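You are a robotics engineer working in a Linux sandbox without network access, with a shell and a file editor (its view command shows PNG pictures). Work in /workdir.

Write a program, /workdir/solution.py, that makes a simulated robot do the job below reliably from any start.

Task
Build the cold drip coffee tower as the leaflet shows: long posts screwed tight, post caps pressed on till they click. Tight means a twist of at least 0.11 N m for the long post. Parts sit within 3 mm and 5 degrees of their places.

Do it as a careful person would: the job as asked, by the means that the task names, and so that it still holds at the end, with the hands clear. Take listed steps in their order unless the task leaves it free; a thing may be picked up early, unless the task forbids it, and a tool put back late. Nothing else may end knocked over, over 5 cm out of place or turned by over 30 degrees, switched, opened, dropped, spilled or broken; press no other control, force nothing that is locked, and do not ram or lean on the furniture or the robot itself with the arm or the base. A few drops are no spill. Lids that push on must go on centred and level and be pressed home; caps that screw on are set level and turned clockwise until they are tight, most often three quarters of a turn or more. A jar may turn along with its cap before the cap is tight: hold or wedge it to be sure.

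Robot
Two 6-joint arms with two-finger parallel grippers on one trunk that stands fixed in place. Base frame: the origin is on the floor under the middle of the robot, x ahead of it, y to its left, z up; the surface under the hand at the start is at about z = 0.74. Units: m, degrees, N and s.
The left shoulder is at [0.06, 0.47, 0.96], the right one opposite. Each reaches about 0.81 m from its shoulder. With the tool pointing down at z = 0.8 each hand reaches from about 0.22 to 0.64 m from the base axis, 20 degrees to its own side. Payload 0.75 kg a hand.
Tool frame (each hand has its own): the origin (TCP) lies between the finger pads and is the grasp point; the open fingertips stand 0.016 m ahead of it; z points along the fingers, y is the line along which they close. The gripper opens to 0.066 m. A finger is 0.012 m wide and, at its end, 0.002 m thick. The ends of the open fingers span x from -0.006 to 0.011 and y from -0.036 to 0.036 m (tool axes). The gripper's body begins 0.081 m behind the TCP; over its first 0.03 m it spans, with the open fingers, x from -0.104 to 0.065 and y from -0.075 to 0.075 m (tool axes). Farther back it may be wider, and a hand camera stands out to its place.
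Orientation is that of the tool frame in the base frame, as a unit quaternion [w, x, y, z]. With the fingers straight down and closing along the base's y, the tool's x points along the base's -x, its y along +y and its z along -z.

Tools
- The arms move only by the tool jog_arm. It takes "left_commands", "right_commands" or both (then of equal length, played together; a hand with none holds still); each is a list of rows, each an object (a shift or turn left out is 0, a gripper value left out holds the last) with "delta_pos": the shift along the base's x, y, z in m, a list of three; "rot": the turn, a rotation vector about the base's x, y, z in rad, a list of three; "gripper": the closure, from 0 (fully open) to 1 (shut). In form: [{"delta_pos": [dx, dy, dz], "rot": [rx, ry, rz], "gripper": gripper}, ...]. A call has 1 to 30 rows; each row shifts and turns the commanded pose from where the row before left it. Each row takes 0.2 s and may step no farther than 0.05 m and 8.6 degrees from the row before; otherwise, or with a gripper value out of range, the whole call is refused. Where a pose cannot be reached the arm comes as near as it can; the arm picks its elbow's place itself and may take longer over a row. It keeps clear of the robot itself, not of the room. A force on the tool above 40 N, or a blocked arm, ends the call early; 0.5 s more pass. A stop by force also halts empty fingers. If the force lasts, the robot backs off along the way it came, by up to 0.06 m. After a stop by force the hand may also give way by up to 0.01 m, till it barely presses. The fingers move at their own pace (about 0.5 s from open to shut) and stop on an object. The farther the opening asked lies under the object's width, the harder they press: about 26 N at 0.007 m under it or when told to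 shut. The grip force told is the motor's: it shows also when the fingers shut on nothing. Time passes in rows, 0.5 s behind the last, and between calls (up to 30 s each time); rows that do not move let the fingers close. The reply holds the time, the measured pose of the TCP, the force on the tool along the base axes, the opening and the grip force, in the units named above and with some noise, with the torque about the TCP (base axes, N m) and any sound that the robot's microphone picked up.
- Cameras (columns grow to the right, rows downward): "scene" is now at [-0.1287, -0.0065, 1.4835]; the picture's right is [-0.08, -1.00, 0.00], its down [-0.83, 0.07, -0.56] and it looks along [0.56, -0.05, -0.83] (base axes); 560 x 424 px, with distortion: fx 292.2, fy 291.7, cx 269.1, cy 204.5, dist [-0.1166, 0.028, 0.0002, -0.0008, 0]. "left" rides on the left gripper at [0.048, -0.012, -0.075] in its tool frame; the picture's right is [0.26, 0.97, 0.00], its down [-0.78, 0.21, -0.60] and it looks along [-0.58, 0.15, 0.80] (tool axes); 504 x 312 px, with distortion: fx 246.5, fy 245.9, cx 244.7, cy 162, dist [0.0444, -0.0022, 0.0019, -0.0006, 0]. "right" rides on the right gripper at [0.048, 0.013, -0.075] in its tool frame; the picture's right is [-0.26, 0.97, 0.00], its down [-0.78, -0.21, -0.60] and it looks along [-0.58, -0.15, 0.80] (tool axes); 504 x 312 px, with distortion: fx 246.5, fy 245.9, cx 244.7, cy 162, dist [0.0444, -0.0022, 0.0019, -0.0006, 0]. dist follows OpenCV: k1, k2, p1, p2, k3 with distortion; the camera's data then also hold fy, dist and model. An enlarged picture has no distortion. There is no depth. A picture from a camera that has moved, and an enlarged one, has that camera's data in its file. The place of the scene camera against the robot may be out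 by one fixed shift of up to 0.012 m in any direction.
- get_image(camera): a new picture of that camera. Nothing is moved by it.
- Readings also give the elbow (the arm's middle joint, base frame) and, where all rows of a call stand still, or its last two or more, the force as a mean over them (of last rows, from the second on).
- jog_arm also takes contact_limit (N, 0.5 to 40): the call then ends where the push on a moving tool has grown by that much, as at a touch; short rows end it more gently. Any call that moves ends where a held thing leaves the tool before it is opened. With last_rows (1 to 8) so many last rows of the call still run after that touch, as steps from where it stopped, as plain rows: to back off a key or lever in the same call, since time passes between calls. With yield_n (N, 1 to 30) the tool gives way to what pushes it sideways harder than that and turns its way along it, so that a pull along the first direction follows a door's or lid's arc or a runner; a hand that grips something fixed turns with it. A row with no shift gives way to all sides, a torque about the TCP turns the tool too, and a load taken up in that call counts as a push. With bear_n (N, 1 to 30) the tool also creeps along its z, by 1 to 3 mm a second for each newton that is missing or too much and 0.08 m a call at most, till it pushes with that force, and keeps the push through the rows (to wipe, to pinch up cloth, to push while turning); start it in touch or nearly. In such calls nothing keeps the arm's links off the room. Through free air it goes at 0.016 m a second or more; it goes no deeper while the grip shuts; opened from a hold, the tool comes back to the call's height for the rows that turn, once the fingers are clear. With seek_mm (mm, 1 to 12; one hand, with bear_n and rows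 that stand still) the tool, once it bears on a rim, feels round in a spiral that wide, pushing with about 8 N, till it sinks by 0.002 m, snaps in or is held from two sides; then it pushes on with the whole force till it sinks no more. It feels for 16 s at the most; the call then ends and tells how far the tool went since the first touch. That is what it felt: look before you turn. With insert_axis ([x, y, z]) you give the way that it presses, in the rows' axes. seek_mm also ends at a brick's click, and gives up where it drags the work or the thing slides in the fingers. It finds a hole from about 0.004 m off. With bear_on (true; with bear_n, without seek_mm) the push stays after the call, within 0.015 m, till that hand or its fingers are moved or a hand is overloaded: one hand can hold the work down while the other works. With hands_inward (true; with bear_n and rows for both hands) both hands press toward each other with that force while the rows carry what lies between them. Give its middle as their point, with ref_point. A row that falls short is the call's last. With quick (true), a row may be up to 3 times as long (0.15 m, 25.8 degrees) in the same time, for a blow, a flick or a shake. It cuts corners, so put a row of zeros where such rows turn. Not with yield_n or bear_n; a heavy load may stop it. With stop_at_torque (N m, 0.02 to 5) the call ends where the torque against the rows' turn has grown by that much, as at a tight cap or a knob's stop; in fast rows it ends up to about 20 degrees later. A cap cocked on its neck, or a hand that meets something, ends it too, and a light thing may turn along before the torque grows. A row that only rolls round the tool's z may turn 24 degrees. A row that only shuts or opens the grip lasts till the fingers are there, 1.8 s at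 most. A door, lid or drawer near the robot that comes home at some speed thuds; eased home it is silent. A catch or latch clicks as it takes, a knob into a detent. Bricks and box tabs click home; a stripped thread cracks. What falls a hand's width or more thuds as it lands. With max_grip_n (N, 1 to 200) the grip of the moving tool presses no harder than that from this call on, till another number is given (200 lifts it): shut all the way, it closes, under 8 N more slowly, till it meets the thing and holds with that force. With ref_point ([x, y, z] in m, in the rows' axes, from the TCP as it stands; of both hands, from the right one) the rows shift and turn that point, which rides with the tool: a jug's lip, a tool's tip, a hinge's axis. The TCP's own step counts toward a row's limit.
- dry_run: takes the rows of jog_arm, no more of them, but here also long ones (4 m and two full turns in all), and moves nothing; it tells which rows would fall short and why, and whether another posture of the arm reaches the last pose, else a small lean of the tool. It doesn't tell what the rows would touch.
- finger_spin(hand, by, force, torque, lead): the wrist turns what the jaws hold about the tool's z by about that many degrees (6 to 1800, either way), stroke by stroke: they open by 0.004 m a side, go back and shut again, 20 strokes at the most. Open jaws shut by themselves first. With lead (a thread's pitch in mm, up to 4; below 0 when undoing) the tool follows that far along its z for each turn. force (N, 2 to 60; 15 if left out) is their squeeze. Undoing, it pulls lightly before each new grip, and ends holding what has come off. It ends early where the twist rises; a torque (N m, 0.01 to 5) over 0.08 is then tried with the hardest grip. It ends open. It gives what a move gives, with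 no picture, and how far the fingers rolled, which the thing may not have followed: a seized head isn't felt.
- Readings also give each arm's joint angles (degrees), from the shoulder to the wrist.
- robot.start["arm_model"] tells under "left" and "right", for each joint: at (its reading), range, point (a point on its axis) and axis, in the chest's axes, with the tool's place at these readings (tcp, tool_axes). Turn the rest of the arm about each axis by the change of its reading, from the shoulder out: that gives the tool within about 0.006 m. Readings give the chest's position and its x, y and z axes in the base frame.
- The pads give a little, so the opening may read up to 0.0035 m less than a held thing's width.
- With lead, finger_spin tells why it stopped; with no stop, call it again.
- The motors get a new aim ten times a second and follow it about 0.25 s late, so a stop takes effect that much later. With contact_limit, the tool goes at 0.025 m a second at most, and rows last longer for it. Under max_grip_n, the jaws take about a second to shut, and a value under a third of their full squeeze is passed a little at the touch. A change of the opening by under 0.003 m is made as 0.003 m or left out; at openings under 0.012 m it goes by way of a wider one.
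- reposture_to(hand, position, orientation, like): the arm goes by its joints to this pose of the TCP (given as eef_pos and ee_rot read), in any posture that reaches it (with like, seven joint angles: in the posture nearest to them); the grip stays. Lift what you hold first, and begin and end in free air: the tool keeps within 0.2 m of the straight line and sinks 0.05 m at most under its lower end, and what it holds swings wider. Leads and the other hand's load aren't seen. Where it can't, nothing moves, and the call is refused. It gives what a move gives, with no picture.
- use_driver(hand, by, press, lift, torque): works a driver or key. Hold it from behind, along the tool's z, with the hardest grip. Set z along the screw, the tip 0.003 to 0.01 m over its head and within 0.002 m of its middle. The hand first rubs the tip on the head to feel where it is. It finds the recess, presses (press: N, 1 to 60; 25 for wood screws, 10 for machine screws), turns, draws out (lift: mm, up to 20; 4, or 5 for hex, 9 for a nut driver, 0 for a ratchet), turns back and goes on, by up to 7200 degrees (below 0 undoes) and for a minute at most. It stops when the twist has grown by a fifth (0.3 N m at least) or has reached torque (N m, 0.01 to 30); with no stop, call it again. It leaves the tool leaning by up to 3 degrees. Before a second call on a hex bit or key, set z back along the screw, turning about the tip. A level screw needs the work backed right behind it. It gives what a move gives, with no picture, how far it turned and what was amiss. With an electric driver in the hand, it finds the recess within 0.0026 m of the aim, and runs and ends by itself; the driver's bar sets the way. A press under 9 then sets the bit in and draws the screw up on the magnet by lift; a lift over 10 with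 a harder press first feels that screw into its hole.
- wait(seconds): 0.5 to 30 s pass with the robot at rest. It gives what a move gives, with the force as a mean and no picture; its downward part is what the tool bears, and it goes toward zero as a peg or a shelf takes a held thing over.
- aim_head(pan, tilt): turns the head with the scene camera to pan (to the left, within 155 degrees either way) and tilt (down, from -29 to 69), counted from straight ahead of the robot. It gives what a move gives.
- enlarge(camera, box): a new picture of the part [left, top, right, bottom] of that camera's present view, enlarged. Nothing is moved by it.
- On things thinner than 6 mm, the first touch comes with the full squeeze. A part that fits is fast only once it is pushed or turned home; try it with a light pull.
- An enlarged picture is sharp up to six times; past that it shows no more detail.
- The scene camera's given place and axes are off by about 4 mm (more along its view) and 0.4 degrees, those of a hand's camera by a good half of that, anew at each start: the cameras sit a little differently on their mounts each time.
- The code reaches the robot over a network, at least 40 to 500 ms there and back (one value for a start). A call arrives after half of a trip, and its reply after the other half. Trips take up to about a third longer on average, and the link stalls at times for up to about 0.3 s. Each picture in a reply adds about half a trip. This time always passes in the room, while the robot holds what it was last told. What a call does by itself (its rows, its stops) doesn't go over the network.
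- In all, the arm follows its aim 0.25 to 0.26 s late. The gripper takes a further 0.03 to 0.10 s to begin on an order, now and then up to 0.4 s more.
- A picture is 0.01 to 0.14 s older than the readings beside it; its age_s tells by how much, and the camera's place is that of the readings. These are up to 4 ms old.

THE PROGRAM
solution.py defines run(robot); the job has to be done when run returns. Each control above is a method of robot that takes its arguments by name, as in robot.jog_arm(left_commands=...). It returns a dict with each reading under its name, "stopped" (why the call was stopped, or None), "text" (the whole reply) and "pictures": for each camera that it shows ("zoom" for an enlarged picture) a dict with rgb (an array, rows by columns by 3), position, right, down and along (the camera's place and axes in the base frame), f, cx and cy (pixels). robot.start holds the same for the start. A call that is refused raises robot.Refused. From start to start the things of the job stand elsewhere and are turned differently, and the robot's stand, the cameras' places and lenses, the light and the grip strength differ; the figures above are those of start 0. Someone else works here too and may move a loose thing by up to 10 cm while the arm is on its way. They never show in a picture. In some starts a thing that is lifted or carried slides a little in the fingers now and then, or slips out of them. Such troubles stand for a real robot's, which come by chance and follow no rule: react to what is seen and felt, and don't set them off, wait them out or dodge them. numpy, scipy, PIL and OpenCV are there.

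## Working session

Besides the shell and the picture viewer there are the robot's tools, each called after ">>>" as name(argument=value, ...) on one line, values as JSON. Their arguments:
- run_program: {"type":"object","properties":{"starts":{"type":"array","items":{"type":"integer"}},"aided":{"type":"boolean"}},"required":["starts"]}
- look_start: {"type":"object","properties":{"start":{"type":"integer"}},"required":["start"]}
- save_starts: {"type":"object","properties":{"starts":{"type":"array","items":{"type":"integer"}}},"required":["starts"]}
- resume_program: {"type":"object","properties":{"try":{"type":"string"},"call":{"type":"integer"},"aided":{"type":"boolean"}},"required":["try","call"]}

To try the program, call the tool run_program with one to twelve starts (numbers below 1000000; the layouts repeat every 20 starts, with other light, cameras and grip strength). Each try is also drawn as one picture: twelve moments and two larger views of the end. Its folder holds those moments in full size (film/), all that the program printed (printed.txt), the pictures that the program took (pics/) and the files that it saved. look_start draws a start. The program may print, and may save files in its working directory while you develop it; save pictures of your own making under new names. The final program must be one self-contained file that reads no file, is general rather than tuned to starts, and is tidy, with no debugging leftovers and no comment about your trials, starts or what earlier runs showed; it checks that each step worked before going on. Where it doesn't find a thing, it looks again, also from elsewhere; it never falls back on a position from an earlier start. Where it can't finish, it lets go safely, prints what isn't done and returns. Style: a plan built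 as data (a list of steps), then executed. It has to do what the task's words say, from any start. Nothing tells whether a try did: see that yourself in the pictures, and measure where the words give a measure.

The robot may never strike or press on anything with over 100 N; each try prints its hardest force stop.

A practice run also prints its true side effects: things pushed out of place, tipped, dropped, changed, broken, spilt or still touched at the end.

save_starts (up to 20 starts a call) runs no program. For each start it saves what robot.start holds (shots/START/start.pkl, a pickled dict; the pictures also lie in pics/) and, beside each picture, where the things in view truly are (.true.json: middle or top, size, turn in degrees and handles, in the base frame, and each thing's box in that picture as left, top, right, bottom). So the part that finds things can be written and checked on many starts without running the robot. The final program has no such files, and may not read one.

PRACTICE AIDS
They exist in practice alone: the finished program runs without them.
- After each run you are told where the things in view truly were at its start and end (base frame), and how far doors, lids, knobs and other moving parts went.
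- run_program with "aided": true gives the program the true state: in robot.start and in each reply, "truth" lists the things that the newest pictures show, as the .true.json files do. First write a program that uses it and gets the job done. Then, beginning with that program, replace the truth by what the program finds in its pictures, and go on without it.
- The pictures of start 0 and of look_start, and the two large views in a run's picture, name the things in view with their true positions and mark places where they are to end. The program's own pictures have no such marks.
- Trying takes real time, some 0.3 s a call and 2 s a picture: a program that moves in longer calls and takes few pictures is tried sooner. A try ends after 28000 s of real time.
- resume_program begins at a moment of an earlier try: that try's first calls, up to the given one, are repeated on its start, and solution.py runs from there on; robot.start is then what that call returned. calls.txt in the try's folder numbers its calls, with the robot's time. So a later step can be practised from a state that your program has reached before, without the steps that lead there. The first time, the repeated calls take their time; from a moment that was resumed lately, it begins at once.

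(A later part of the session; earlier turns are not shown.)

```bash
cd /workdir; ls; wc -l src/*.py dev/devtools.py; cat dev/mk.sh; cat src/a_geometry.py src/b_parts.py
```

```text
__pycache__
dev
pics
runs
shots
solution.py
src
src_bak_012
start0
   218 src/a_geometry.py
   186 src/b_parts.py
   138 src/c_world.py
   268 src/d_vision.py
   182 src/e_search.py
   256 src/f_planning.py
   217 src/g_motion.py
   310 src/h_skills.py
   364 src/j_plan.py
    70 dev/devtools.py
  2209 total
#!/bin/sh
# usage: mk.sh experiment.py
cd /workdir; cat src/[a-y]_*.py "$@" dev/devtools.py > solution.py; python3 -m py_compile solution.py
"""Builds the cold drip coffee tower.

The job is the list PLAN near the end of this file. Parts are found by fitting their outlines to camera
pictures. Every fit goes into one Kalman filter, which learns the errors of the arms and cameras along with
the places of the parts. Lengths are in metres and angles in radians; twists are (turn, shift).
"""
from collections import Counter
from contextlib import suppress
from dataclasses import dataclass, field
from functools import partial
from itertools import product
from typing import Callable, NamedTuple

import cv2
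import numpy as np
from scipy.optimize import linprog
from scipy.spatial import ConvexHull
from scipy.spatial.transform import Rotation

MM = 1e-3
DEG = np.pi / 180
SIDES = ("left", "right")
OTHER = {"left": "right", "right": "left"}
UP = np.array([0.0, 0.0, 1.0])
TABLE_TOP = 0.740


class Setback(Exception):
    """Something did not go as intended; the step may be tried again."""


# ---------------------------------------------------------------- rigid geometry

def norm(v):
    return np.linalg.norm(v, axis=-1)


def pose(place=(0, 0, 0), turn=(0, 0, 0)):
    """The 4 x 4 pose with this position and rotation vector."""
    m = np.eye(4)
    m[:3, :3] = cv2.Rodrigues(np.array(turn, float))[0]
    m[:3, 3] = place
    return m


def about(axis, angle):
    """A turn about the x (0), y (1) or z (2) axis."""
    m = np.eye(4)
    i, j = (axis + 1) % 3, (axis + 2) % 3
    m[i, i] = m[j, j] = np.cos(angle)
    m[j, i] = np.sin(angle)
    m[i, j] = -m[j, i]
    return m


def inverse(m):
    out = np.eye(4)
    out[:3, :3] = m[:3, :3].T
    out[:3, 3] = -m[:3, :3].T @ m[:3, 3]
    return out


def apply(m, points):
    return points @ m[:3, :3].T + m[:3, 3]


def shifted(m, shift):
    out = m.copy()
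    out[..., :3, 3] += shift
    return out


def rotation_vector(r):
    axis = np.array([r[2, 1] - r[1, 2], r[0, 2] - r[2, 0], r[1, 0] - r[0, 1]]) / 2
    sine, cosine = norm(axis), (np.trace(r[:3, :3]) - 1) / 2
    if sine < 1e-6:
        return axis if cosine > 0 else cv2.Rodrigues(r[:3, :3].copy())[0].ravel()
    return axis / sine * np.arctan2(sine, cosine)


def from_twist(twist):
    return pose(twist[3:], twist[:3])


def to_twist(m):
    return np.r_[rotation_vector(m), m[:3, 3]]


def adjoint(m):
    """Carries twists from the frame m into the frame in which m is given."""
    r, (x, y, z) = m[:3, :3], m[:3, 3]
    out = np.zeros((6, 6))
    out[:3, :3] = out[3:, 3:] = r
    out[3:, :3] = np.array([[0, -z, y], [z, 0, -x], [-y, x, 0]]) @ r
    return out


def between(a, b, share):
    turn = rotation_vector(b[:3, :3] @ a[:3, :3].T)
    out = pose(turn=turn * share) @ a
    out[:3, 3] = a[:3, 3] + share * (b[:3, 3] - a[:3, 3])
    return out


def tilt(m):
    return np.arccos(np.clip(m[2, 2], -1, 1))


def spread(turn, shift):
    """The covariance of a twist from its deviations in degrees and millimetres."""
    return np.diag(np.r_[np.broadcast_to(turn, 3) * DEG, np.broadcast_to(shift, 3) * MM] ** 2)


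# ---------------------------------------------------------------- the arms

SHOULDER = {"left": np.array([0.06, 0.47, 0.96]), "right": np.array([0.06, -0.47, 0.96])}
UPPER_ARM, FOREARM, HAND = np.hypot(0.3, 0.05955), 0.3, 0.1997
ELBOW_OFFSET = np.arctan2(0.05955, 0.3)
JOINT_LOW = np.array([-120, -80, 20, -120, 12, -170]) * DEG
JOINT_HIGH = np.array([120, 66, 160, 120, 122, 170]) * DEG
FULL_OPENING = 0.066
PAD_AHEAD = 4 * MM


def forward(side, q):
    """The tool's pose, and the twist that each joint gives it (base frame, one column a joint)."""
    waist = about(2, q[0])
    elbow = SHOULDER[side] + (waist @ about(1, q[1] + ELBOW_OFFSET))[:3, 2] * UPPER_ARM
    forearm = waist @ about(1, q[1] + q[2])
    wrist = elbow + forearm[:3, 2] * FOREARM
    rolled = forearm @ about(2, q[3])
    tool = rolled @ about(1, q[4]) @ about(2, q[5])
    tool[:3, 3] = wrist + tool[:3, 2] * HAND
    axes = np.array([UP, waist[:3, 1], waist[:3, 1], forearm[:3, 2], rolled[:3, 1], tool[:3, 2]])
    pivots = np.array([SHOULDER[side], SHOULDER[side], elbow, wrist, wrist, wrist])
    return tool, np.vstack([axes.T, np.cross(pivots, axes).T])


def joints_for(side, tools):
    """Joint angles for one tool pose or a stack of them. Out of reach, the elbow comes out straight."""
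    r = tools[..., :3, :3]
    d = tools[..., :3, 3] - r[..., 2] * HAND - SHOULDER[side]
    bend = np.arccos(np.clip((norm(d) ** 2 - UPPER_ARM ** 2 - FOREARM ** 2) / (2 * UPPER_ARM * FOREARM), -1, 1))
    waist = np.arctan2(d[..., 1], d[..., 0])
    lift = (np.arctan2(norm(d[..., :2]), d[..., 2])
            - np.arctan2(FOREARM * np.sin(bend), UPPER_ARM + FOREARM * np.cos(bend)))
    cw, sw, cf, sf = np.cos(waist), np.sin(waist), np.cos(lift + bend), np.sin(lift + bend)
    forearm = np.stack([np.stack([cw * cf, sw * cf, -sf], -1), np.stack([-sw, cw, 0 * cw], -1),
                        np.stack([cw * sf, sw * sf, cf], -1)], -2)
    w = forearm @ r
    return np.stack([waist, lift - ELBOW_OFFSET, bend + ELBOW_OFFSET, np.arctan2(w[..., 1, 2], w[..., 0, 2]),
                     np.arccos(np.clip(w[..., 2, 2], -1, 1)), np.arctan2(w[..., 2, 1], -w[..., 2, 0])], -1)


def within_limits(q):
    return np.all((q >= JOINT_LOW) & (q <= JOINT_HIGH), axis=-1)


def tool_at(place, heading=0.0, lean=0.0):
    """The tool pointing down and leaned so that its fingers point along the heading."""
    return pose(place) @ about(2, heading) @ about(1, np.pi - lean)


def links(side, q):
    """Shoulder, elbow and wrist."""
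    tool = forward(side, q)[0]
    elbow = SHOULDER[side] + (about(2, q[0]) @ about(1, q[1] + ELBOW_OFFSET))[:3, 2] * UPPER_ARM
    return np.array([SHOULDER[side], elbow, tool[:3, 3] - tool[:3, 2] * HAND])


class Block:
    """A convex piece of the robot between two sections (z, x from, x to, y from, y to), in millimetres."""

    def __init__(self, *sections, spacing=21):
        ends = MM * np.array([[[x0, y0, z], [x1, y0, z], [x1, y1, z], [x0, y1, z]] for z, x0, x1, y0, y1 in sections])
        corners = ends.reshape(-1, 3)
        self.faces = ConvexHull(corners).equations
        self.middle = corners.mean(axis=0)
        self.size = norm(corners - self.middle).max()
        counts = [int(np.ceil(norm(edge).max() / MM / spacing)) + 1
                  for edge in (ends[:, 1] - ends[:, 0], ends[:, 3] - ends[:, 0], ends[1] - ends[0])]
        u, v, w = [grid.reshape(-1, 1) for grid in np.meshgrid(*[np.linspace(0, 1, n) for n in counts])]
        first, last = [(1 - v) * ((1 - u) * e[0] + u * e[1]) + v * ((1 - u) * e[3] + u * e[2]) for e in ends]
        self.skin = ((1 - w) * first + w * last)[(u * (1 - u) * v * (1 - v) * w * (1 - w) == 0).ravel()]

    def hides(self, points, eye, grown):
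        """Which points this block, grown by so many millimetres, hides from the eye."""
        beyond = points @ self.faces[:, :3].T + self.faces[:, 3] - grown * MM
        rate = (eye - points) @ self.faces[:, :3].T + 1e-12
        enters = np.where(rate < 0, -beyond / rate, 0).max(axis=1)
        leaves = np.where(rate > 0, -beyond / rate, 1).min(axis=1)
        return np.maximum(enters, 0) < np.minimum(leaves, 1)


FINGER_BLOCKS = [Block((16, -6, 6, 0, 3), (-42, -18, 19, 1, 23), spacing=11),
                 Block((-42, -22, 22, 1, 26), (-81, -22, 22, 0, 28), spacing=15)]
BODY_BLOCKS = [Block((-78, -24, 24, -75, 75), (-120, -24, 24, -75, 75)),
               Block((-72, 38, 66, -26, 26), (-100, 38, 66, -26, 26)),
               Block((-88, -106, -50, -26, 26), (-150, -106, -25, -26, 26)),
               Block((-120, -30, 30, -32, 32), (-225, -30, 30, -32, 32))]
LINK_BLOCK = Block((-40, -45, 45, -45, 45), (340, -45, 45, -45, 45))


def finger_blocks(gap):
    """The blocks of both fingers, each with its pose in the tool frame."""
    return [(block, about(2, angle) @ pose([0, gap / 2, 0])) for block in FINGER_BLOCKS for angle in (0, np.pi)]


def hand_points(gap):
    return np.vstack([apply(where, block.skin) for block, where in finger_blocks(gap)]
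                     + [block.skin for block in BODY_BLOCKS])


def frame_along(start, end):
    """A pose at start whose z points to end."""
    z = (end - start) / norm(end - start)
    return pose(start) @ about(2, np.arctan2(z[1], z[0])) @ about(1, np.arccos(np.clip(z[2], -1, 1)))


# ---------------------------------------------------------------- the parts

def outside(a, b):
    """The distance to a corner region from the signed distances to its two sides."""
    return np.where((a > 0) & (b > 0), np.hypot(a, b), np.maximum(a, b))


@dataclass
class Shape:
    """A kind of part, in millimetres, with its origin in the middle of its foot and z up.

    rings are circular edges (x, radius, z), walls are cylinders that show a silhouette (x, radius, z from,
    z to), tubes are the solid matter (x, inner radius, outer radius, z from, z to), a slab is a board (half
    length, half width, corner radius, thickness) and holes are cut into it (x, radius, z from).
    grip is (height, width) of where the fingers take it from above, waist the height at which they take it
    from the side. tint is its colour against the mat's, as logarithms: brightness, red to green, blue to green.
    """
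    height: float
    rings: list = field(default_factory=list)
    walls: list = field(default_factory=list)
    tubes: list = field(default_factory=list)
    slab: tuple = None
    holes: list = field(default_factory=list)
    grip: tuple = None
    waist: float = None
    tint: tuple = None

    def __post_init__(self):
        self.radius = MM * (np.hypot(*self.slab[:2]) if self.slab else max(tube[2] for tube in self.tubes))
        self.middle = UP * self.height * MM / 2
        self.size = np.hypot(self.radius, self.middle[2])
        points, tangents = [], []
        for x, r, z in self.rings:
            count = 48 if r > 12 else 24 if r > 5.9 else 12
            a = (np.arange(count) + 0.5) * 2 * np.pi / count
            points.append(np.c_[x + r * np.cos(a), r * np.sin(a), 0 * a + z])
            tangents.append(np.c_[-np.sin(a), np.cos(a), 0 * a])
        if self.slab:
            length, width, corner, thickness = self.slab
            along, across, a = np.linspace(0.03, 1, 16), np.linspace(0.07, 1, 7), np.array([0.4, 0.785, 1.17])
            quarter = np.r_[np.c_[along * (length - corner - 3), 0 * along + width, 0 * along + 1, 0 * along],
                            np.c_[0 * across + length, across * (width - corner - 3), 0 * across, 0 * across + 1],
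                            np.c_[length - corner * (1 - np.cos(a)), width - corner * (1 - np.sin(a)),
                                  -np.sin(a), np.cos(a)]]
            rim = np.vstack([quarter * [sx, sy, sx, sy] for sx in (1, -1) for sy in (1, -1)])
            for z in (0, thickness):
                points.append(np.c_[rim[:, :2], np.full(len(rim), z)])
                tangents.append(np.c_[rim[:, 2:], np.zeros(len(rim))])
        self.edge_points, self.edge_tangents = np.vstack(points) * MM, np.vstack(tangents)

    def outline(self, eye):
        """Points on the edges and on the silhouettes seen from the eye, with their tangents."""
        points, tangents = [self.edge_points], [self.edge_tangents]
        for x, r, z0, z1 in self.walls:
            towards = eye[:2] / MM - [x, 0]
            heights = z0 + (z1 - z0) * (np.arange(10) + 0.5) / 10
            for sign in (1, -1):
                a = np.arctan2(towards[1], towards[0]) + sign * np.arccos(min(r / (norm(towards) + 1e-9), 1))
                points.append(np.c_[np.full(10, x + r * np.cos(a)), np.full(10, r * np.sin(a)), heights] * MM)
                tangents.append(np.tile(UP, (10, 1)))
        return np.vstack(points), np.vstack(tangents)

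    def hides(self, points, eye, grown=-0.25):
        """Which points this shape, grown by so many millimetres, hides from the eye."""
        p = points / MM
        d = eye / MM - p
        rise = np.where(abs(d[:, 2]) < 1e-6, 1e-6, d[:, 2])

        def stretch(z0, z1):
            a, b = (z0 - grown - p[:, 2]) / rise, (z1 + grown - p[:, 2]) / rise
            return np.maximum(np.minimum(a, b), 0), np.minimum(np.maximum(a, b), 1)

        def off_axis(x, t):
            return np.hypot(p[:, 0] + t * d[:, 0] - x, p[:, 1] + t * d[:, 1])

        hidden = np.zeros(len(p), bool)
        for x, inner, outer, z0, z1 in self.tubes:
            t0, t1 = stretch(z0, z1)
            nearest = -((p[:, 0] - x) * d[:, 0] + p[:, 1] * d[:, 1]) / (d[:, 0] ** 2 + d[:, 1] ** 2 + 1e-9)
            hidden |= ((t1 > t0) & (off_axis(x, np.minimum(np.maximum(nearest, t0), t1)) < outer + grown)
                       & (np.maximum(off_axis(x, t0), off_axis(x, t1)) > inner - grown))
        if self.slab:
            length, width, corner, thickness = self.slab
            t0, t1 = stretch(0, thickness)
            s = p + (t0 + (t1 - t0) * np.linspace(0, 1, 7)[:, None])[..., None] * d
            inside = norm(np.maximum(abs(s[..., :2]) - [length - corner, width - corner], 0)) < corner + grown
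            for x, r, z in self.holes:
                inside &= (np.hypot(s[..., 0] - x, s[..., 1]) > r - grown) | (s[..., 2] < z)
            hidden |= inside.any(axis=0) & (t1 > t0)
        return hidden

    def distance(self, points):
        """How far the points lie outside the shape."""
        x, y, z = np.moveaxis(points / MM, -1, 0)
        gaps = []
        for x0, inner, outer, z0, z1 in self.tubes:
            r = np.hypot(x - x0, y)
            gaps.append((np.maximum(r - outer, inner - r) if inner else r - outer, np.maximum(z - z1, z0 - z)))
        if self.slab:
            length, width, _, thickness = self.slab
            gaps.append((outside(abs(x) - length, abs(y) - width), np.maximum(z - thickness, -z)))
        return MM * np.min([outside(*gap) for gap in gaps], axis=0)

    def skin(self):
        """Points spread over the outside."""
        if self.slab:
            return self.edge_points[::2]
        a = np.arange(12) * np.pi / 6
        return MM * np.vstack([np.c_[x + r * np.cos(a), r * np.sin(a), 0 * a + z] for x, _, r, z0, z1 in self.tubes
                               for z in np.linspace(z0, z1, 2 + int((z1 - z0) / 15))])


def post(shoulder, height, grip, tint):
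    return Shape(height, rings=[(0, 10, 0), (0, 10, shoulder), (0, 5, height - 1.5), (0, 3.5, height)],
                 walls=[(0, 10, 0, shoulder), (0, 5, shoulder, height - 1.5)],
                 tubes=[(0, 0, 10, 0, shoulder), (0, 0, 5, shoulder, height - 1.5)], grip=(grip, 20), waist=grip - 10,
                 tint=tint)


def cup(height, inner_rings, tint):
    return Shape(height, rings=[(0, 19.75, 0), (0, 26, 20), (0, 26, height), (0, 23, height)] + inner_rings,
                 walls=[(0, 19.75, 0, 20), (0, 26, 20, height)],
                 tubes=[(0, 23, 26, 20, height), (0, 16.75, 26, 20, 21), (0, 16.75, 19.75, 0, 20), (0, 0, 19.75, 0, 4)],
                 grip=(height - 14, 52), waist=height - 18, tint=tint)


POST_X = 70
SHAPES = {
    "mat": Shape(8, slab=(370, 138, 15, 8)),
    "leaflet": Shape(3, slab=(210, 148.5, 1, 3)),
    "peg": Shape(11, rings=[(0, 4, 11)], tubes=[(0, 0, 4, 0, 11)], grip=(15, 8)),
    "base": Shape(34, rings=[(0, 29, 20)] + [(x, 4, z) for x in (POST_X, -POST_X) for z in (20, 33)],
                  walls=[(x, 4, 20, 33) for x in (POST_X, -POST_X)],
                  tubes=[(x, 0, 4, 20, 34) for x in (POST_X, -POST_X)], slab=(105, 58, 6, 20), holes=[(0, 29, 15)],
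                  grip=(38, 8), tint=(0.14, 0.27, -0.41)),
    "long post": post(90, 117, 66, (-0.3, 0.35, -0.22)),
    "short post": post(70, 92, 52, (-0.62, 0.3, -1.0)),
    "carafe": Shape(66, rings=[(0, 28, 0), (0, 28, 66), (0, 25, 66)], walls=[(0, 28, 0, 66)],
                    tubes=[(0, 25, 28, 0, 66), (0, 0, 28, 0, 4)], grip=(52, 56), waist=44, tint=(0.25, 0.03, 0.02)),
    "shelf": Shape(12, rings=[(x, r, z) for x, r in ((0, 20.75), (POST_X, 5.5), (-POST_X, 5.5)) for z in (0, 12)],
                   slab=(88, 28, 6, 12), holes=[(0, 20.75, -9), (POST_X, 5.5, -9), (-POST_X, 5.5, -9)],
                   grip=(14, 56), tint=(0.06, 0.27, -0.41)),
    "filter cup": cup(56, [(0, 16.75, 20.3)], (0.5, 0.07, -0.16)),
    "water cup": cup(72, [], (-0.15, -0.4, 0.46)),
    "stem filter": Shape(62, rings=[(0, 16, 0), (0, 16, 4), (0, 7, 46), (0, 7, 61), (0, 6, 62)],
                         walls=[(0, 3, 4, 46), (0, 7, 46, 61)],
                         tubes=[(0, 0, 16, 0, 4), (0, 0, 3, 0, 46), (0, 0, 7, 46, 61)],
                         grip=(61, 14), waist=54, tint=(-0.1, 0.04, 0.03)),
    "cap": Shape(19, rings=[(0, 10, 0), (0, 10, 15), (0, 6, 19)], walls=[(0, 10, 0, 15)],
                 tubes=[(0, 0, 10, 0, 15), (0, 0, 6, 0, 19)], grip=(15, 20), waist=9, tint=(-0.85, 0.02, 0.06)),
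    "lid": Shape(28, rings=[(0, 27, 9), (0, 27, 10.5), (0, 8.7, 26.5), (0, 7.2, 28)], walls=[(0, 8.7, 14, 26.5)],
                 tubes=[(0, 0, 27, 9, 10.5), (0, 0, 22, 0, 9), (0, 0, 8.7, 0, 26.5)],
                 grip=(28, 17.4), waist=22, tint=(-0.55, 0.3, -0.16)),
}


@dataclass(eq=False)
class Part:
    """A thing in the room. Its pose is kept relative to what carries it: a part, a hand or (None) the room."""
    kind: str
    local: np.ndarray
    carrier: object
    slot: slice
    found: bool = False

    @property
    def shape(self):
        return SHAPES[self.kind]

    @property
    def known(self):
        return self.found and (not isinstance(self.carrier, Part) or self.carrier.known)



def level_spread(shape, where, turn, shift):
    """A covariance in the room's axes about a part's middle, as one of the part's own twist."""
    carry = adjoint(inverse(where) @ pose(apply(where, shape.middle)))
    return carry @ spread(turn, shift) @ carry.T


def grip_spread(part, turn, shift):
    """A covariance in the tool's axes about the middle of the pads, as one of the held part's own twist."""
    carry = adjoint(inverse(part.local) @ pose(UP * PAD_AHEAD))
    return carry @ spread(turn, shift) @ carry.T
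```

```bash
cd /workdir; cat src/c_world.py src/d_vision.py
```

```text
# ---------------------------------------------------------------- what is known of the robot and the parts

JOINT_ERROR = np.r_[1.0, 1.0, 1.0, 2.5, 2.5, 2.5, 1.5, 1.5, 3.0, 3.0] * DEG
JOINT_DRIFT = np.r_[0.03, 0.03, 0.04, 0.08, 0.08, 0.08, 0, 0, 0, 0] * DEG


class World:
    """A Kalman filter over the errors of the arms and cameras and the poses of all parts.

    Each arm has an offset for every joint and a sag under gravity for four of them. Poses come with their
    slope: the twist, in the base frame, that each entry of the state gives them.
    """

    def __init__(self):
        self.state, self.cov = np.zeros(0), np.zeros((0, 0))
        self.stock = []
        self.arm_error = {side: self.extend(np.diag(JOINT_ERROR ** 2)) for side in SIDES}
        self.camera_error = {side: self.extend(spread(0.3, 2)) for side in SIDES}
        self.camera_error["scene"] = self.extend(spread(0.5, 9))
        self.shake = self.extend(spread(0, 0))
        self.table = Part("table", np.eye(4), None, self.extend(spread((0.1, 0.1, 0), (0, 0, 1.5))), found=True)
        self.reading, self.joints, self.gap = {}, {}, {}

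    @property
    def parts(self):
        return [part for part in self.stock if part.known]

    def extend(self, cov):
        slot = slice(len(self.state), len(self.state) + len(cov))
        self.state = np.pad(self.state, (0, len(cov)))
        self.cov = np.pad(self.cov, (0, len(cov)))
        self.cov[slot, slot] = cov
        return slot

    def renew(self, slot, cov):
        self.state[slot] = self.cov[slot] = self.cov[:, slot] = 0
        self.cov[slot, slot] = cov

    def add(self, kind):
        self.stock.append(Part(kind, np.eye(4), self.table, self.extend(spread(0, 0))))
        return self.stock[-1]

    def restart(self, part, where, cov):
        """Forgets what was known of the part and puts it on the table anew."""
        part.local, part.carrier, part.found = inverse(self.table.local) @ where, self.table, True
        self.renew(part.slot, cov)

    def loosen(self, part, cov):
        self.cov[part.slot, part.slot] += cov

    def note_arm(self, side, reading, joints, gap):
        if side in self.joints:
            slot = self.arm_error[side]
            self.cov[slot, slot] += np.diag(JOINT_DRIFT ** 2) * min(norm(joints - self.joints[side]) / (30 * DEG), 2)
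        self.reading[side], self.joints[side], self.gap[side] = reading, joints, gap

    def correction(self, side, q):
        """What turns the read pose of a hand into its true pose at these joint angles, and its slope."""
        tool, twists = forward(side, q)
        weight_at = tool[:3, 3] - 0.11 * tool[:3, 2]
        levers = twists[5] + twists[0] * weight_at[1] - twists[1] * weight_at[0]
        terms = np.c_[np.eye(6), np.diag(levers)[:, 1:5]]
        slot = self.arm_error[side]
        true_tool, twists = forward(side, q + terms @ self.state[slot])
        slope = np.zeros((6, len(self.state)))
        slope[:, slot] = twists @ terms
        return true_tool @ inverse(tool), slope

    def reading_for(self, side, tool):
        """What the arm reads when its tool truly has this pose."""
        reading = tool
        for _ in range(4):
            reading = inverse(self.correction(side, joints_for(side, reading))[0]) @ tool
        return reading

    def frame(self, thing):
        """The pose and slope of a part, a hand or (None) the room."""
        if thing is None:
            return np.eye(4), np.zeros((6, len(self.state)))
        if thing in SIDES:
            fix, slope = self.correction(thing, self.joints[thing])
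            return fix @ self.reading[thing], slope
        outer, slope = self.frame(thing.carrier)
        where = outer @ thing.local
        slope[:, thing.slot] += adjoint(where)
        return where, slope

    def where(self, thing):
        return self.frame(thing)[0]

    def camera(self, picture):
        """The pose and slope of the camera that took the picture."""
        fix, slope = self.frame(None)
        if picture.camera in SIDES:
            fix, slope = self.correction(picture.camera, self.joints[picture.camera])
        where = fix @ picture.given
        for slot in (self.camera_error[picture.camera], self.shake):
            where = where @ from_twist(self.state[slot])
            slope[:, slot] += adjoint(where)
        return where, slope

    def relative(self, part, frame):
        """The part's pose in another frame, and its slope as a twist in the part's own frame."""
        where, slope = self.frame(part)
        return inverse(frame[0]) @ where, adjoint(inverse(where)) @ (slope - frame[1])

    def learn(self, slope, information, pull, noise=0):
        """Takes in a measurement of slope @ state, given by its information matrix and vector."""
        cross = self.cov @ slope.T
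        gain = cross @ np.linalg.inv(np.eye(len(slope)) + information @ (slope @ cross + noise))
        self.state += gain @ pull
        self.cov -= gain @ information @ cross.T
        self.cov = (self.cov + self.cov.T) / 2
        for part in self.stock + [self.table]:
            part.local = part.local @ from_twist(self.state[part.slot])
            self.state[part.slot] = 0

    def tie(self, part, thing, wanted, cov):
        """Takes in that the part lies at the wanted pose in the thing's frame."""
        now, slope = self.relative(part, self.frame(thing))
        information = np.linalg.inv(cov)
        self.learn(slope, information, information @ to_twist(inverse(now) @ wanted))

    def hand_over(self, part, carrier):
        """From now on the part moves with this carrier."""
        local, slope = self.relative(part, self.frame(carrier))
        change = np.eye(len(self.state))
        change[part.slot] = slope
        self.cov = change @ self.cov @ change.T
        part.local, part.carrier = local, carrier

    def held_by(self, side):
        return next((part for part in self.parts if part.carrier == side), None)

    def of_kind(self, kind):
        return [part for part in self.parts if part.kind == kind]


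# ---------------------------------------------------------------- fitting outlines to pictures

PICTURE_SIZE = {"scene": (560, 424), "left": (504, 312), "right": (504, 312)}
DIRECTIONS = 8


def camera_pose(data):
    u, _, v = np.linalg.svd(np.array([data["right"], data["down"], data["along"]]).T)
    m = pose(data["position"])
    m[:3, :3] = u @ v
    return m


class Picture:
    """A picture without distortion, with its camera's pose as the robot gave it."""

    def __init__(self, camera, rgb, given, focal, centre):
        self.camera, self.rgb, self.given, self.focal, self.centre = camera, rgb, given, focal, np.array(centre)
        self.smooth = cv2.GaussianBlur(rgb.astype(np.float32), (0, 0), 0.7)
        self.size = np.array(rgb.shape[1::-1])
        self.edge_maps = {}

    def pixels(self, points):
        return self.focal * points[..., :2] / np.maximum(points[..., 2:], 5 * MM) + self.centre

    def shows(self, pixels):
        return np.all((pixels > 2) & (pixels < self.size - 3), axis=-1)

    def sample(self, pixels):
        return cv2.remap(self.smooth, pixels.astype(np.float32), None, cv2.INTER_LINEAR,
                         borderMode=cv2.BORDER_REPLICATE)

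    def edges_near(self, pixels, normals, reach):
        """For each pixel, the offset along its normal to the likeliest edge, and that edge's clearness (0 to 1)."""
        step = max(0.5, reach / 12)
        offsets = np.arange(-reach - 2 * step, reach + 2.01 * step, step)
        line = pixels[:, None] + offsets[:, None] * normals[:, None]
        tangents = (normals @ [[0, 1], [-1, 0]])[:, None]
        profile = sum(self.sample(line + k * tangents) for k in (-2.4, -1.2, 0, 1.2, 2.4)) / 5
        level = np.sqrt(profile.mean(axis=(1, 2)) + 15)[:, None]
        slope = norm(profile[:, 2:] - profile[:, :-2]) / level / max(2 * step, 1) ** 0.5
        before, here, after, offsets = slope[:, :-2], slope[:, 1:-1], slope[:, 2:], offsets[2:-2]
        merit = np.where((here >= after) & (here > before),
                         np.minimum(here, 1.2) * np.exp(-0.5 * (offsets / (0.6 * reach)) ** 2), 0)
        best = np.arange(len(pixels)), merit.argmax(axis=1)
        a, b, c = before[best], here[best], after[best]
        found = offsets[best[1]] + step / 2 * np.clip((a - c) / np.minimum(a - 2 * b + c, -1e-6), -1, 1)
        return found, np.where(merit[best] > 0, np.clip((b - 0.12) / 0.35, 0, 1), 0)

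    def edge_map(self, shrink):
        """For each direction, how much more of an edge there is at each place of the shrunk picture than around it."""
        if shrink not in self.edge_maps:
            small = cv2.GaussianBlur(self.smooth, (0, 0), 0.4 * shrink)[::shrink, ::shrink]
            level = np.sqrt(cv2.blur(small.mean(axis=2), (7, 7)) + 15)
            gx, gy = cv2.Sobel(small, -1, 1, 0) / 8, cv2.Sobel(small, -1, 0, 1) / 8
            xx, xy, yy = (gx * gx).sum(axis=2), (gx * gy).sum(axis=2), (gy * gy).sum(axis=2)
            maps = []
            for a in np.arange(DIRECTIONS) * np.pi / DIRECTIONS:
                square = np.maximum(xx * np.cos(a) ** 2 + xy * np.sin(2 * a) + yy * np.sin(a) ** 2, 0)
                strength = np.minimum(np.sqrt(square) / level, 0.7) * (square / (xx + yy + 1e-3)) ** 2
                strength = strength.astype(np.float32)
                maps.append(cv2.GaussianBlur(strength, (0, 0), 1.0) - 0.7 * cv2.GaussianBlur(strength, (0, 0), 4))
            self.edge_maps[shrink] = np.array(maps)
        return self.edge_maps[shrink]

    def match(self, pixels, normals, shrink, maps=None):
        """How well each of a stack of outlines, all with these normals, lies on edges."""
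        maps = self.edge_map(shrink) if maps is None else maps
        directions = np.round(np.arctan2(normals[:, 1], normals[:, 0]) / np.pi * DIRECTIONS).astype(int) % DIRECTIONS
        x, y = np.moveaxis(np.clip(pixels / shrink + 0.5, 0, np.array(maps.shape[:0:-1]) - 1).astype(int), -1, 0)
        return (maps[directions, y, x] * self.shows(pixels)).mean(axis=-1)


@dataclass
class Outline:
    """The visible edge points of a shape, their pixels and normals, and how a twist moves them along the normals."""
    points: np.ndarray
    pixels: np.ndarray
    normals: np.ndarray
    slope: np.ndarray


@dataclass
class Fit:
    """A shape's pose in a camera's frame. support is the share of its visible outline that lies on edges."""
    where: np.ndarray
    information: np.ndarray
    pull: np.ndarray
    support: float
    count: int
    surprise: float
    slope: np.ndarray = None
    noise: np.ndarray = None
    moved: bool = False

    @property
    def good(self):
        return self.support > 0.6 + 3 / self.count and self.surprise < 5.5

    @property
    def bad(self):
        return self.count >= 36 and self.support < 0.45

    def evidence(self, cov):
        """The log likelihood of the fit, up to a constant, if the pose was as unsure as cov says."""
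        widening = np.eye(6) + self.information @ cov
        return (self.pull @ cov @ np.linalg.solve(widening, self.pull) - np.linalg.slogdet(widening)[1]) / 2


def visible_outline(picture, shape, where, blockers=()):
    eye = inverse(where)[:3, 3]
    points, tangents = shape.outline(eye)
    seen = apply(where, points)
    keep = (seen[:, 2] > 15 * MM) & picture.shows(picture.pixels(seen)) & ~shape.hides(points, eye)
    for other, into_other in blockers:
        keep[keep] = ~other.hides(apply(into_other, seen[keep]), into_other[:3, 3], grown=1.0)
    points, seen = points[keep], seen[keep]
    pixels = picture.pixels(seen)
    along = picture.pixels(seen + 1e-4 * tangents[keep] @ where[:3, :3].T) - pixels
    normals = along @ [[0, 1], [-1, 0]] / (norm(along)[:, None] + 1e-12)
    push = np.c_[normals, -(normals * seen[:, :2]).sum(axis=1) / seen[:, 2]] * picture.focal / seen[:, 2:]
    push = push @ where[:3, :3]
    return Outline(points, pixels, normals, np.c_[np.cross(points, push), push])


def likely_twists(picture, outline, expected, cov):
    """Searches a grid over the poses that cov allows. Gives the best few, and the grid's step in pixels."""
    root = np.linalg.cholesky(cov)
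    _, sizes, axes = np.linalg.svd(outline.slope @ root / np.sqrt(len(outline.slope)), full_matrices=False)
    step = 1.0
    while np.prod(2 * np.floor(3.3 * sizes / step) + 1) > 12000:
        step *= 1.15
    cells = np.stack(np.meshgrid(*[np.arange(-n, n + 1) for n in np.floor(3.3 * sizes / step)]), -1).reshape(-1, 6)
    sigmas = cells * step / (sizes + 1e-9)
    cells, sigmas = cells[norm(sigmas) < 3.6], sigmas[norm(sigmas) < 3.6]
    twists = sigmas @ axes @ root.T
    few = slice(None, None, 1 + len(outline.points) // 90)
    moved = outline.points[few] @ Rotation.from_rotvec(twists[:, :3]).as_matrix().transpose(0, 2, 1)
    pixels = picture.pixels(apply(expected, moved + twists[:, None, 3:]))
    score = picture.match(pixels, outline.normals[few], int(min(step + 0.3, 5))) * np.exp(-0.03 * norm(sigmas) ** 2)
    best = []
    while len(best) < 3 and score.max() > -1:
        best.append(twists[score.argmax()])
        score[norm(cells - cells[score.argmax()]) < 2.5] = -1
    return best, step


def refine(picture, shape, expected, prior, blockers, twist, reach):
    """Gauss-Newton steps from a first twist, looking for edges ever nearer to the outline."""
    for _ in range(10):
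        outline = visible_outline(picture, shape, expected @ from_twist(twist), blockers)
        count, slope = len(outline.points), outline.slope
        if count < 14:
            return None
        tolerance = np.hypot(0.9, 0.25 * MM * np.median(norm(slope[:, 3:])))
        reach = max(reach, 2 * tolerance)
        offsets, clear = picture.edges_near(outline.pixels, outline.normals, reach)
        weights = clear / (1 + (offsets / (0.3 * reach)) ** 2) / (0.45 * tolerance) ** 2 * min(1, 50 / count)
        information = slope.T @ (slope * weights[:, None])
        pull = information @ twist + slope.T @ (weights * offsets)
        change = np.linalg.solve(prior + information, pull) - twist
        twist = twist + change
        if reach <= 2.1 * tolerance and abs(slope @ change).max() < 0.15 * tolerance:
            break
        reach *= 0.7
    support = np.mean(np.minimum(2 * clear, 1) * (abs(offsets - slope @ change) < tolerance))
    return Fit(expected @ from_twist(twist), information, pull, support, count, np.sqrt(twist @ prior @ twist))


def fit_outline(picture, shape, expected, cov, blockers=()):
    """Fits the shape near its expected pose, which is as unsure as cov says. None if too little of it shows."""
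    outline = visible_outline(picture, shape, expected, blockers)
    if len(outline.points) < 14:
        return None
    doubt = np.sqrt(np.percentile(((outline.slope @ cov) * outline.slope).sum(axis=1), 80))
    starts = [(np.zeros(6), min(3 * doubt, 6))]
    if doubt > 2:
        twists, step = likely_twists(picture, outline, expected, cov)
        starts += [(twist, min(2 + 2 * step, 14)) for twist in twists]
    fits = [refine(picture, shape, expected, np.linalg.inv(cov), blockers, *start) for start in starts]
    return max(filter(None, fits), default=None,
               key=lambda fit: (fit.support - 0.4) * fit.count ** 0.25 - 0.006 * fit.surprise ** 2)


def fit_noise(shape, where):
    """The error that a fit keeps however many edge points it has; it is largest along the line of sight.

    The things that are no part of the tower are modelled only roughly."""
    sight = inverse(where)[:3, 3] - shape.middle
    noise = spread(np.degrees(0.15 * MM / shape.size), 0.08)
    noise[3:, 3:] += np.outer(sight, sight) * (0.12 * MM / shape.size) ** 2
    noise += spread(0.7, 5) * (shape.tint is None)
    to_foot = adjoint(pose(shape.middle))
    return to_foot @ noise @ to_foot.T


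def robot_blocks(world, camera):
    """The blocks of the robot that a camera may see, with their poses."""
    blocks = []
    for side in SIDES:
        hand = world.where(side)
        blocks += [(block, hand @ where) for block, where in finger_blocks(world.gap[side])]
        if side != camera:
            shoulder, elbow, wrist = links(side, world.joints[side])
            blocks += [(block, hand) for block in BODY_BLOCKS]
            blocks += [(LINK_BLOCK, frame_along(shoulder, elbow)), (LINK_BLOCK, frame_along(elbow, wrist))]
    return blocks


def blockers_among(solids, camera, shape, where):
    """Those of the solids that may stand between the camera and the shape, each with the camera's pose in its frame."""
    eye = camera[:3, 3]
    sight = apply(where, shape.middle) - eye
    found = []
    for solid, place in solids:
        offset = apply(place, solid.middle) - eye
        if norm(offset - sight * np.clip(offset @ sight / (sight @ sight), 0, 1)) < shape.size + solid.size:
            found.append((solid, inverse(place) @ camera))
    return found


def slack_of(world, part):
    """How far a part may have been nudged, or have slid in the fingers, since it was last seen."""
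    if part.carrier in SIDES:
        return grip_spread(part, (1, 6, 1), (4, 0.3, 6))
    if part.carrier is not world.table:
        return np.zeros((6, 6))
    if part.kind in ("base", "mat", "leaflet"):
        return level_spread(part.shape, part.local, (0, 0, 3), (5, 5, 0))
    return level_spread(part.shape, part.local, (1.5, 1.5, 4 if tilt(part.local) < 0.3 else 10), (6, 6, 1.5))


def fit_part(world, picture, part, slack=0):
    """Fits a part where it is expected, give or take the slack. None if too little of it shows."""
    camera = world.camera(picture)
    expected, slope = world.relative(part, camera)
    middle = apply(expected, part.shape.middle)
    scale = picture.focal / max(middle[2], 0.02)
    beyond = (abs(picture.pixels(middle) - picture.size / 2) - picture.size / 2).max()
    if middle[2] < 0 or beyond > 2 * scale * part.shape.size or (scale * MM < 1.1 and part.shape.tint):
        return None
    solids = robot_blocks(world, picture.camera) + [(other.shape, world.where(other)) for other in world.parts
                                                    if other is not part and other.kind not in ("mat", "peg")]
    blockers = blockers_among(solids, camera[0], part.shape, camera[0] @ expected)
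    noise = fit_noise(part.shape, expected)
    cov = slope @ world.cov @ slope.T + noise
    fit = fit_outline(picture, part.shape, expected, cov + slack, blockers)
    if fit:
        fit.slope, fit.noise = slope, noise
        fit.moved = fit.good and fit.count >= 36 and fit.evidence(cov + slack) > fit.evidence(cov) + 2
        trace("fit", picture, part, fit, blockers, fit.moved)
    return fit


def observe(world, picture, parts):
    """Learns from each of the parts whose outline fits the picture well. Gives {part: fit} for all that should show."""
    fits = {}
    for part in sorted(parts, key=lambda part: (part.carrier in SIDES, -part.shape.size)):
        slack = slack_of(world, part)
        fit = fit_part(world, picture, part, slack)
        if fit:
            fits[part] = fit
            if fit.moved:
                world.loosen(part, slack)
            if fit.good:
                world.learn(fit.slope, fit.information, fit.pull, fit.noise)
    return fits
```

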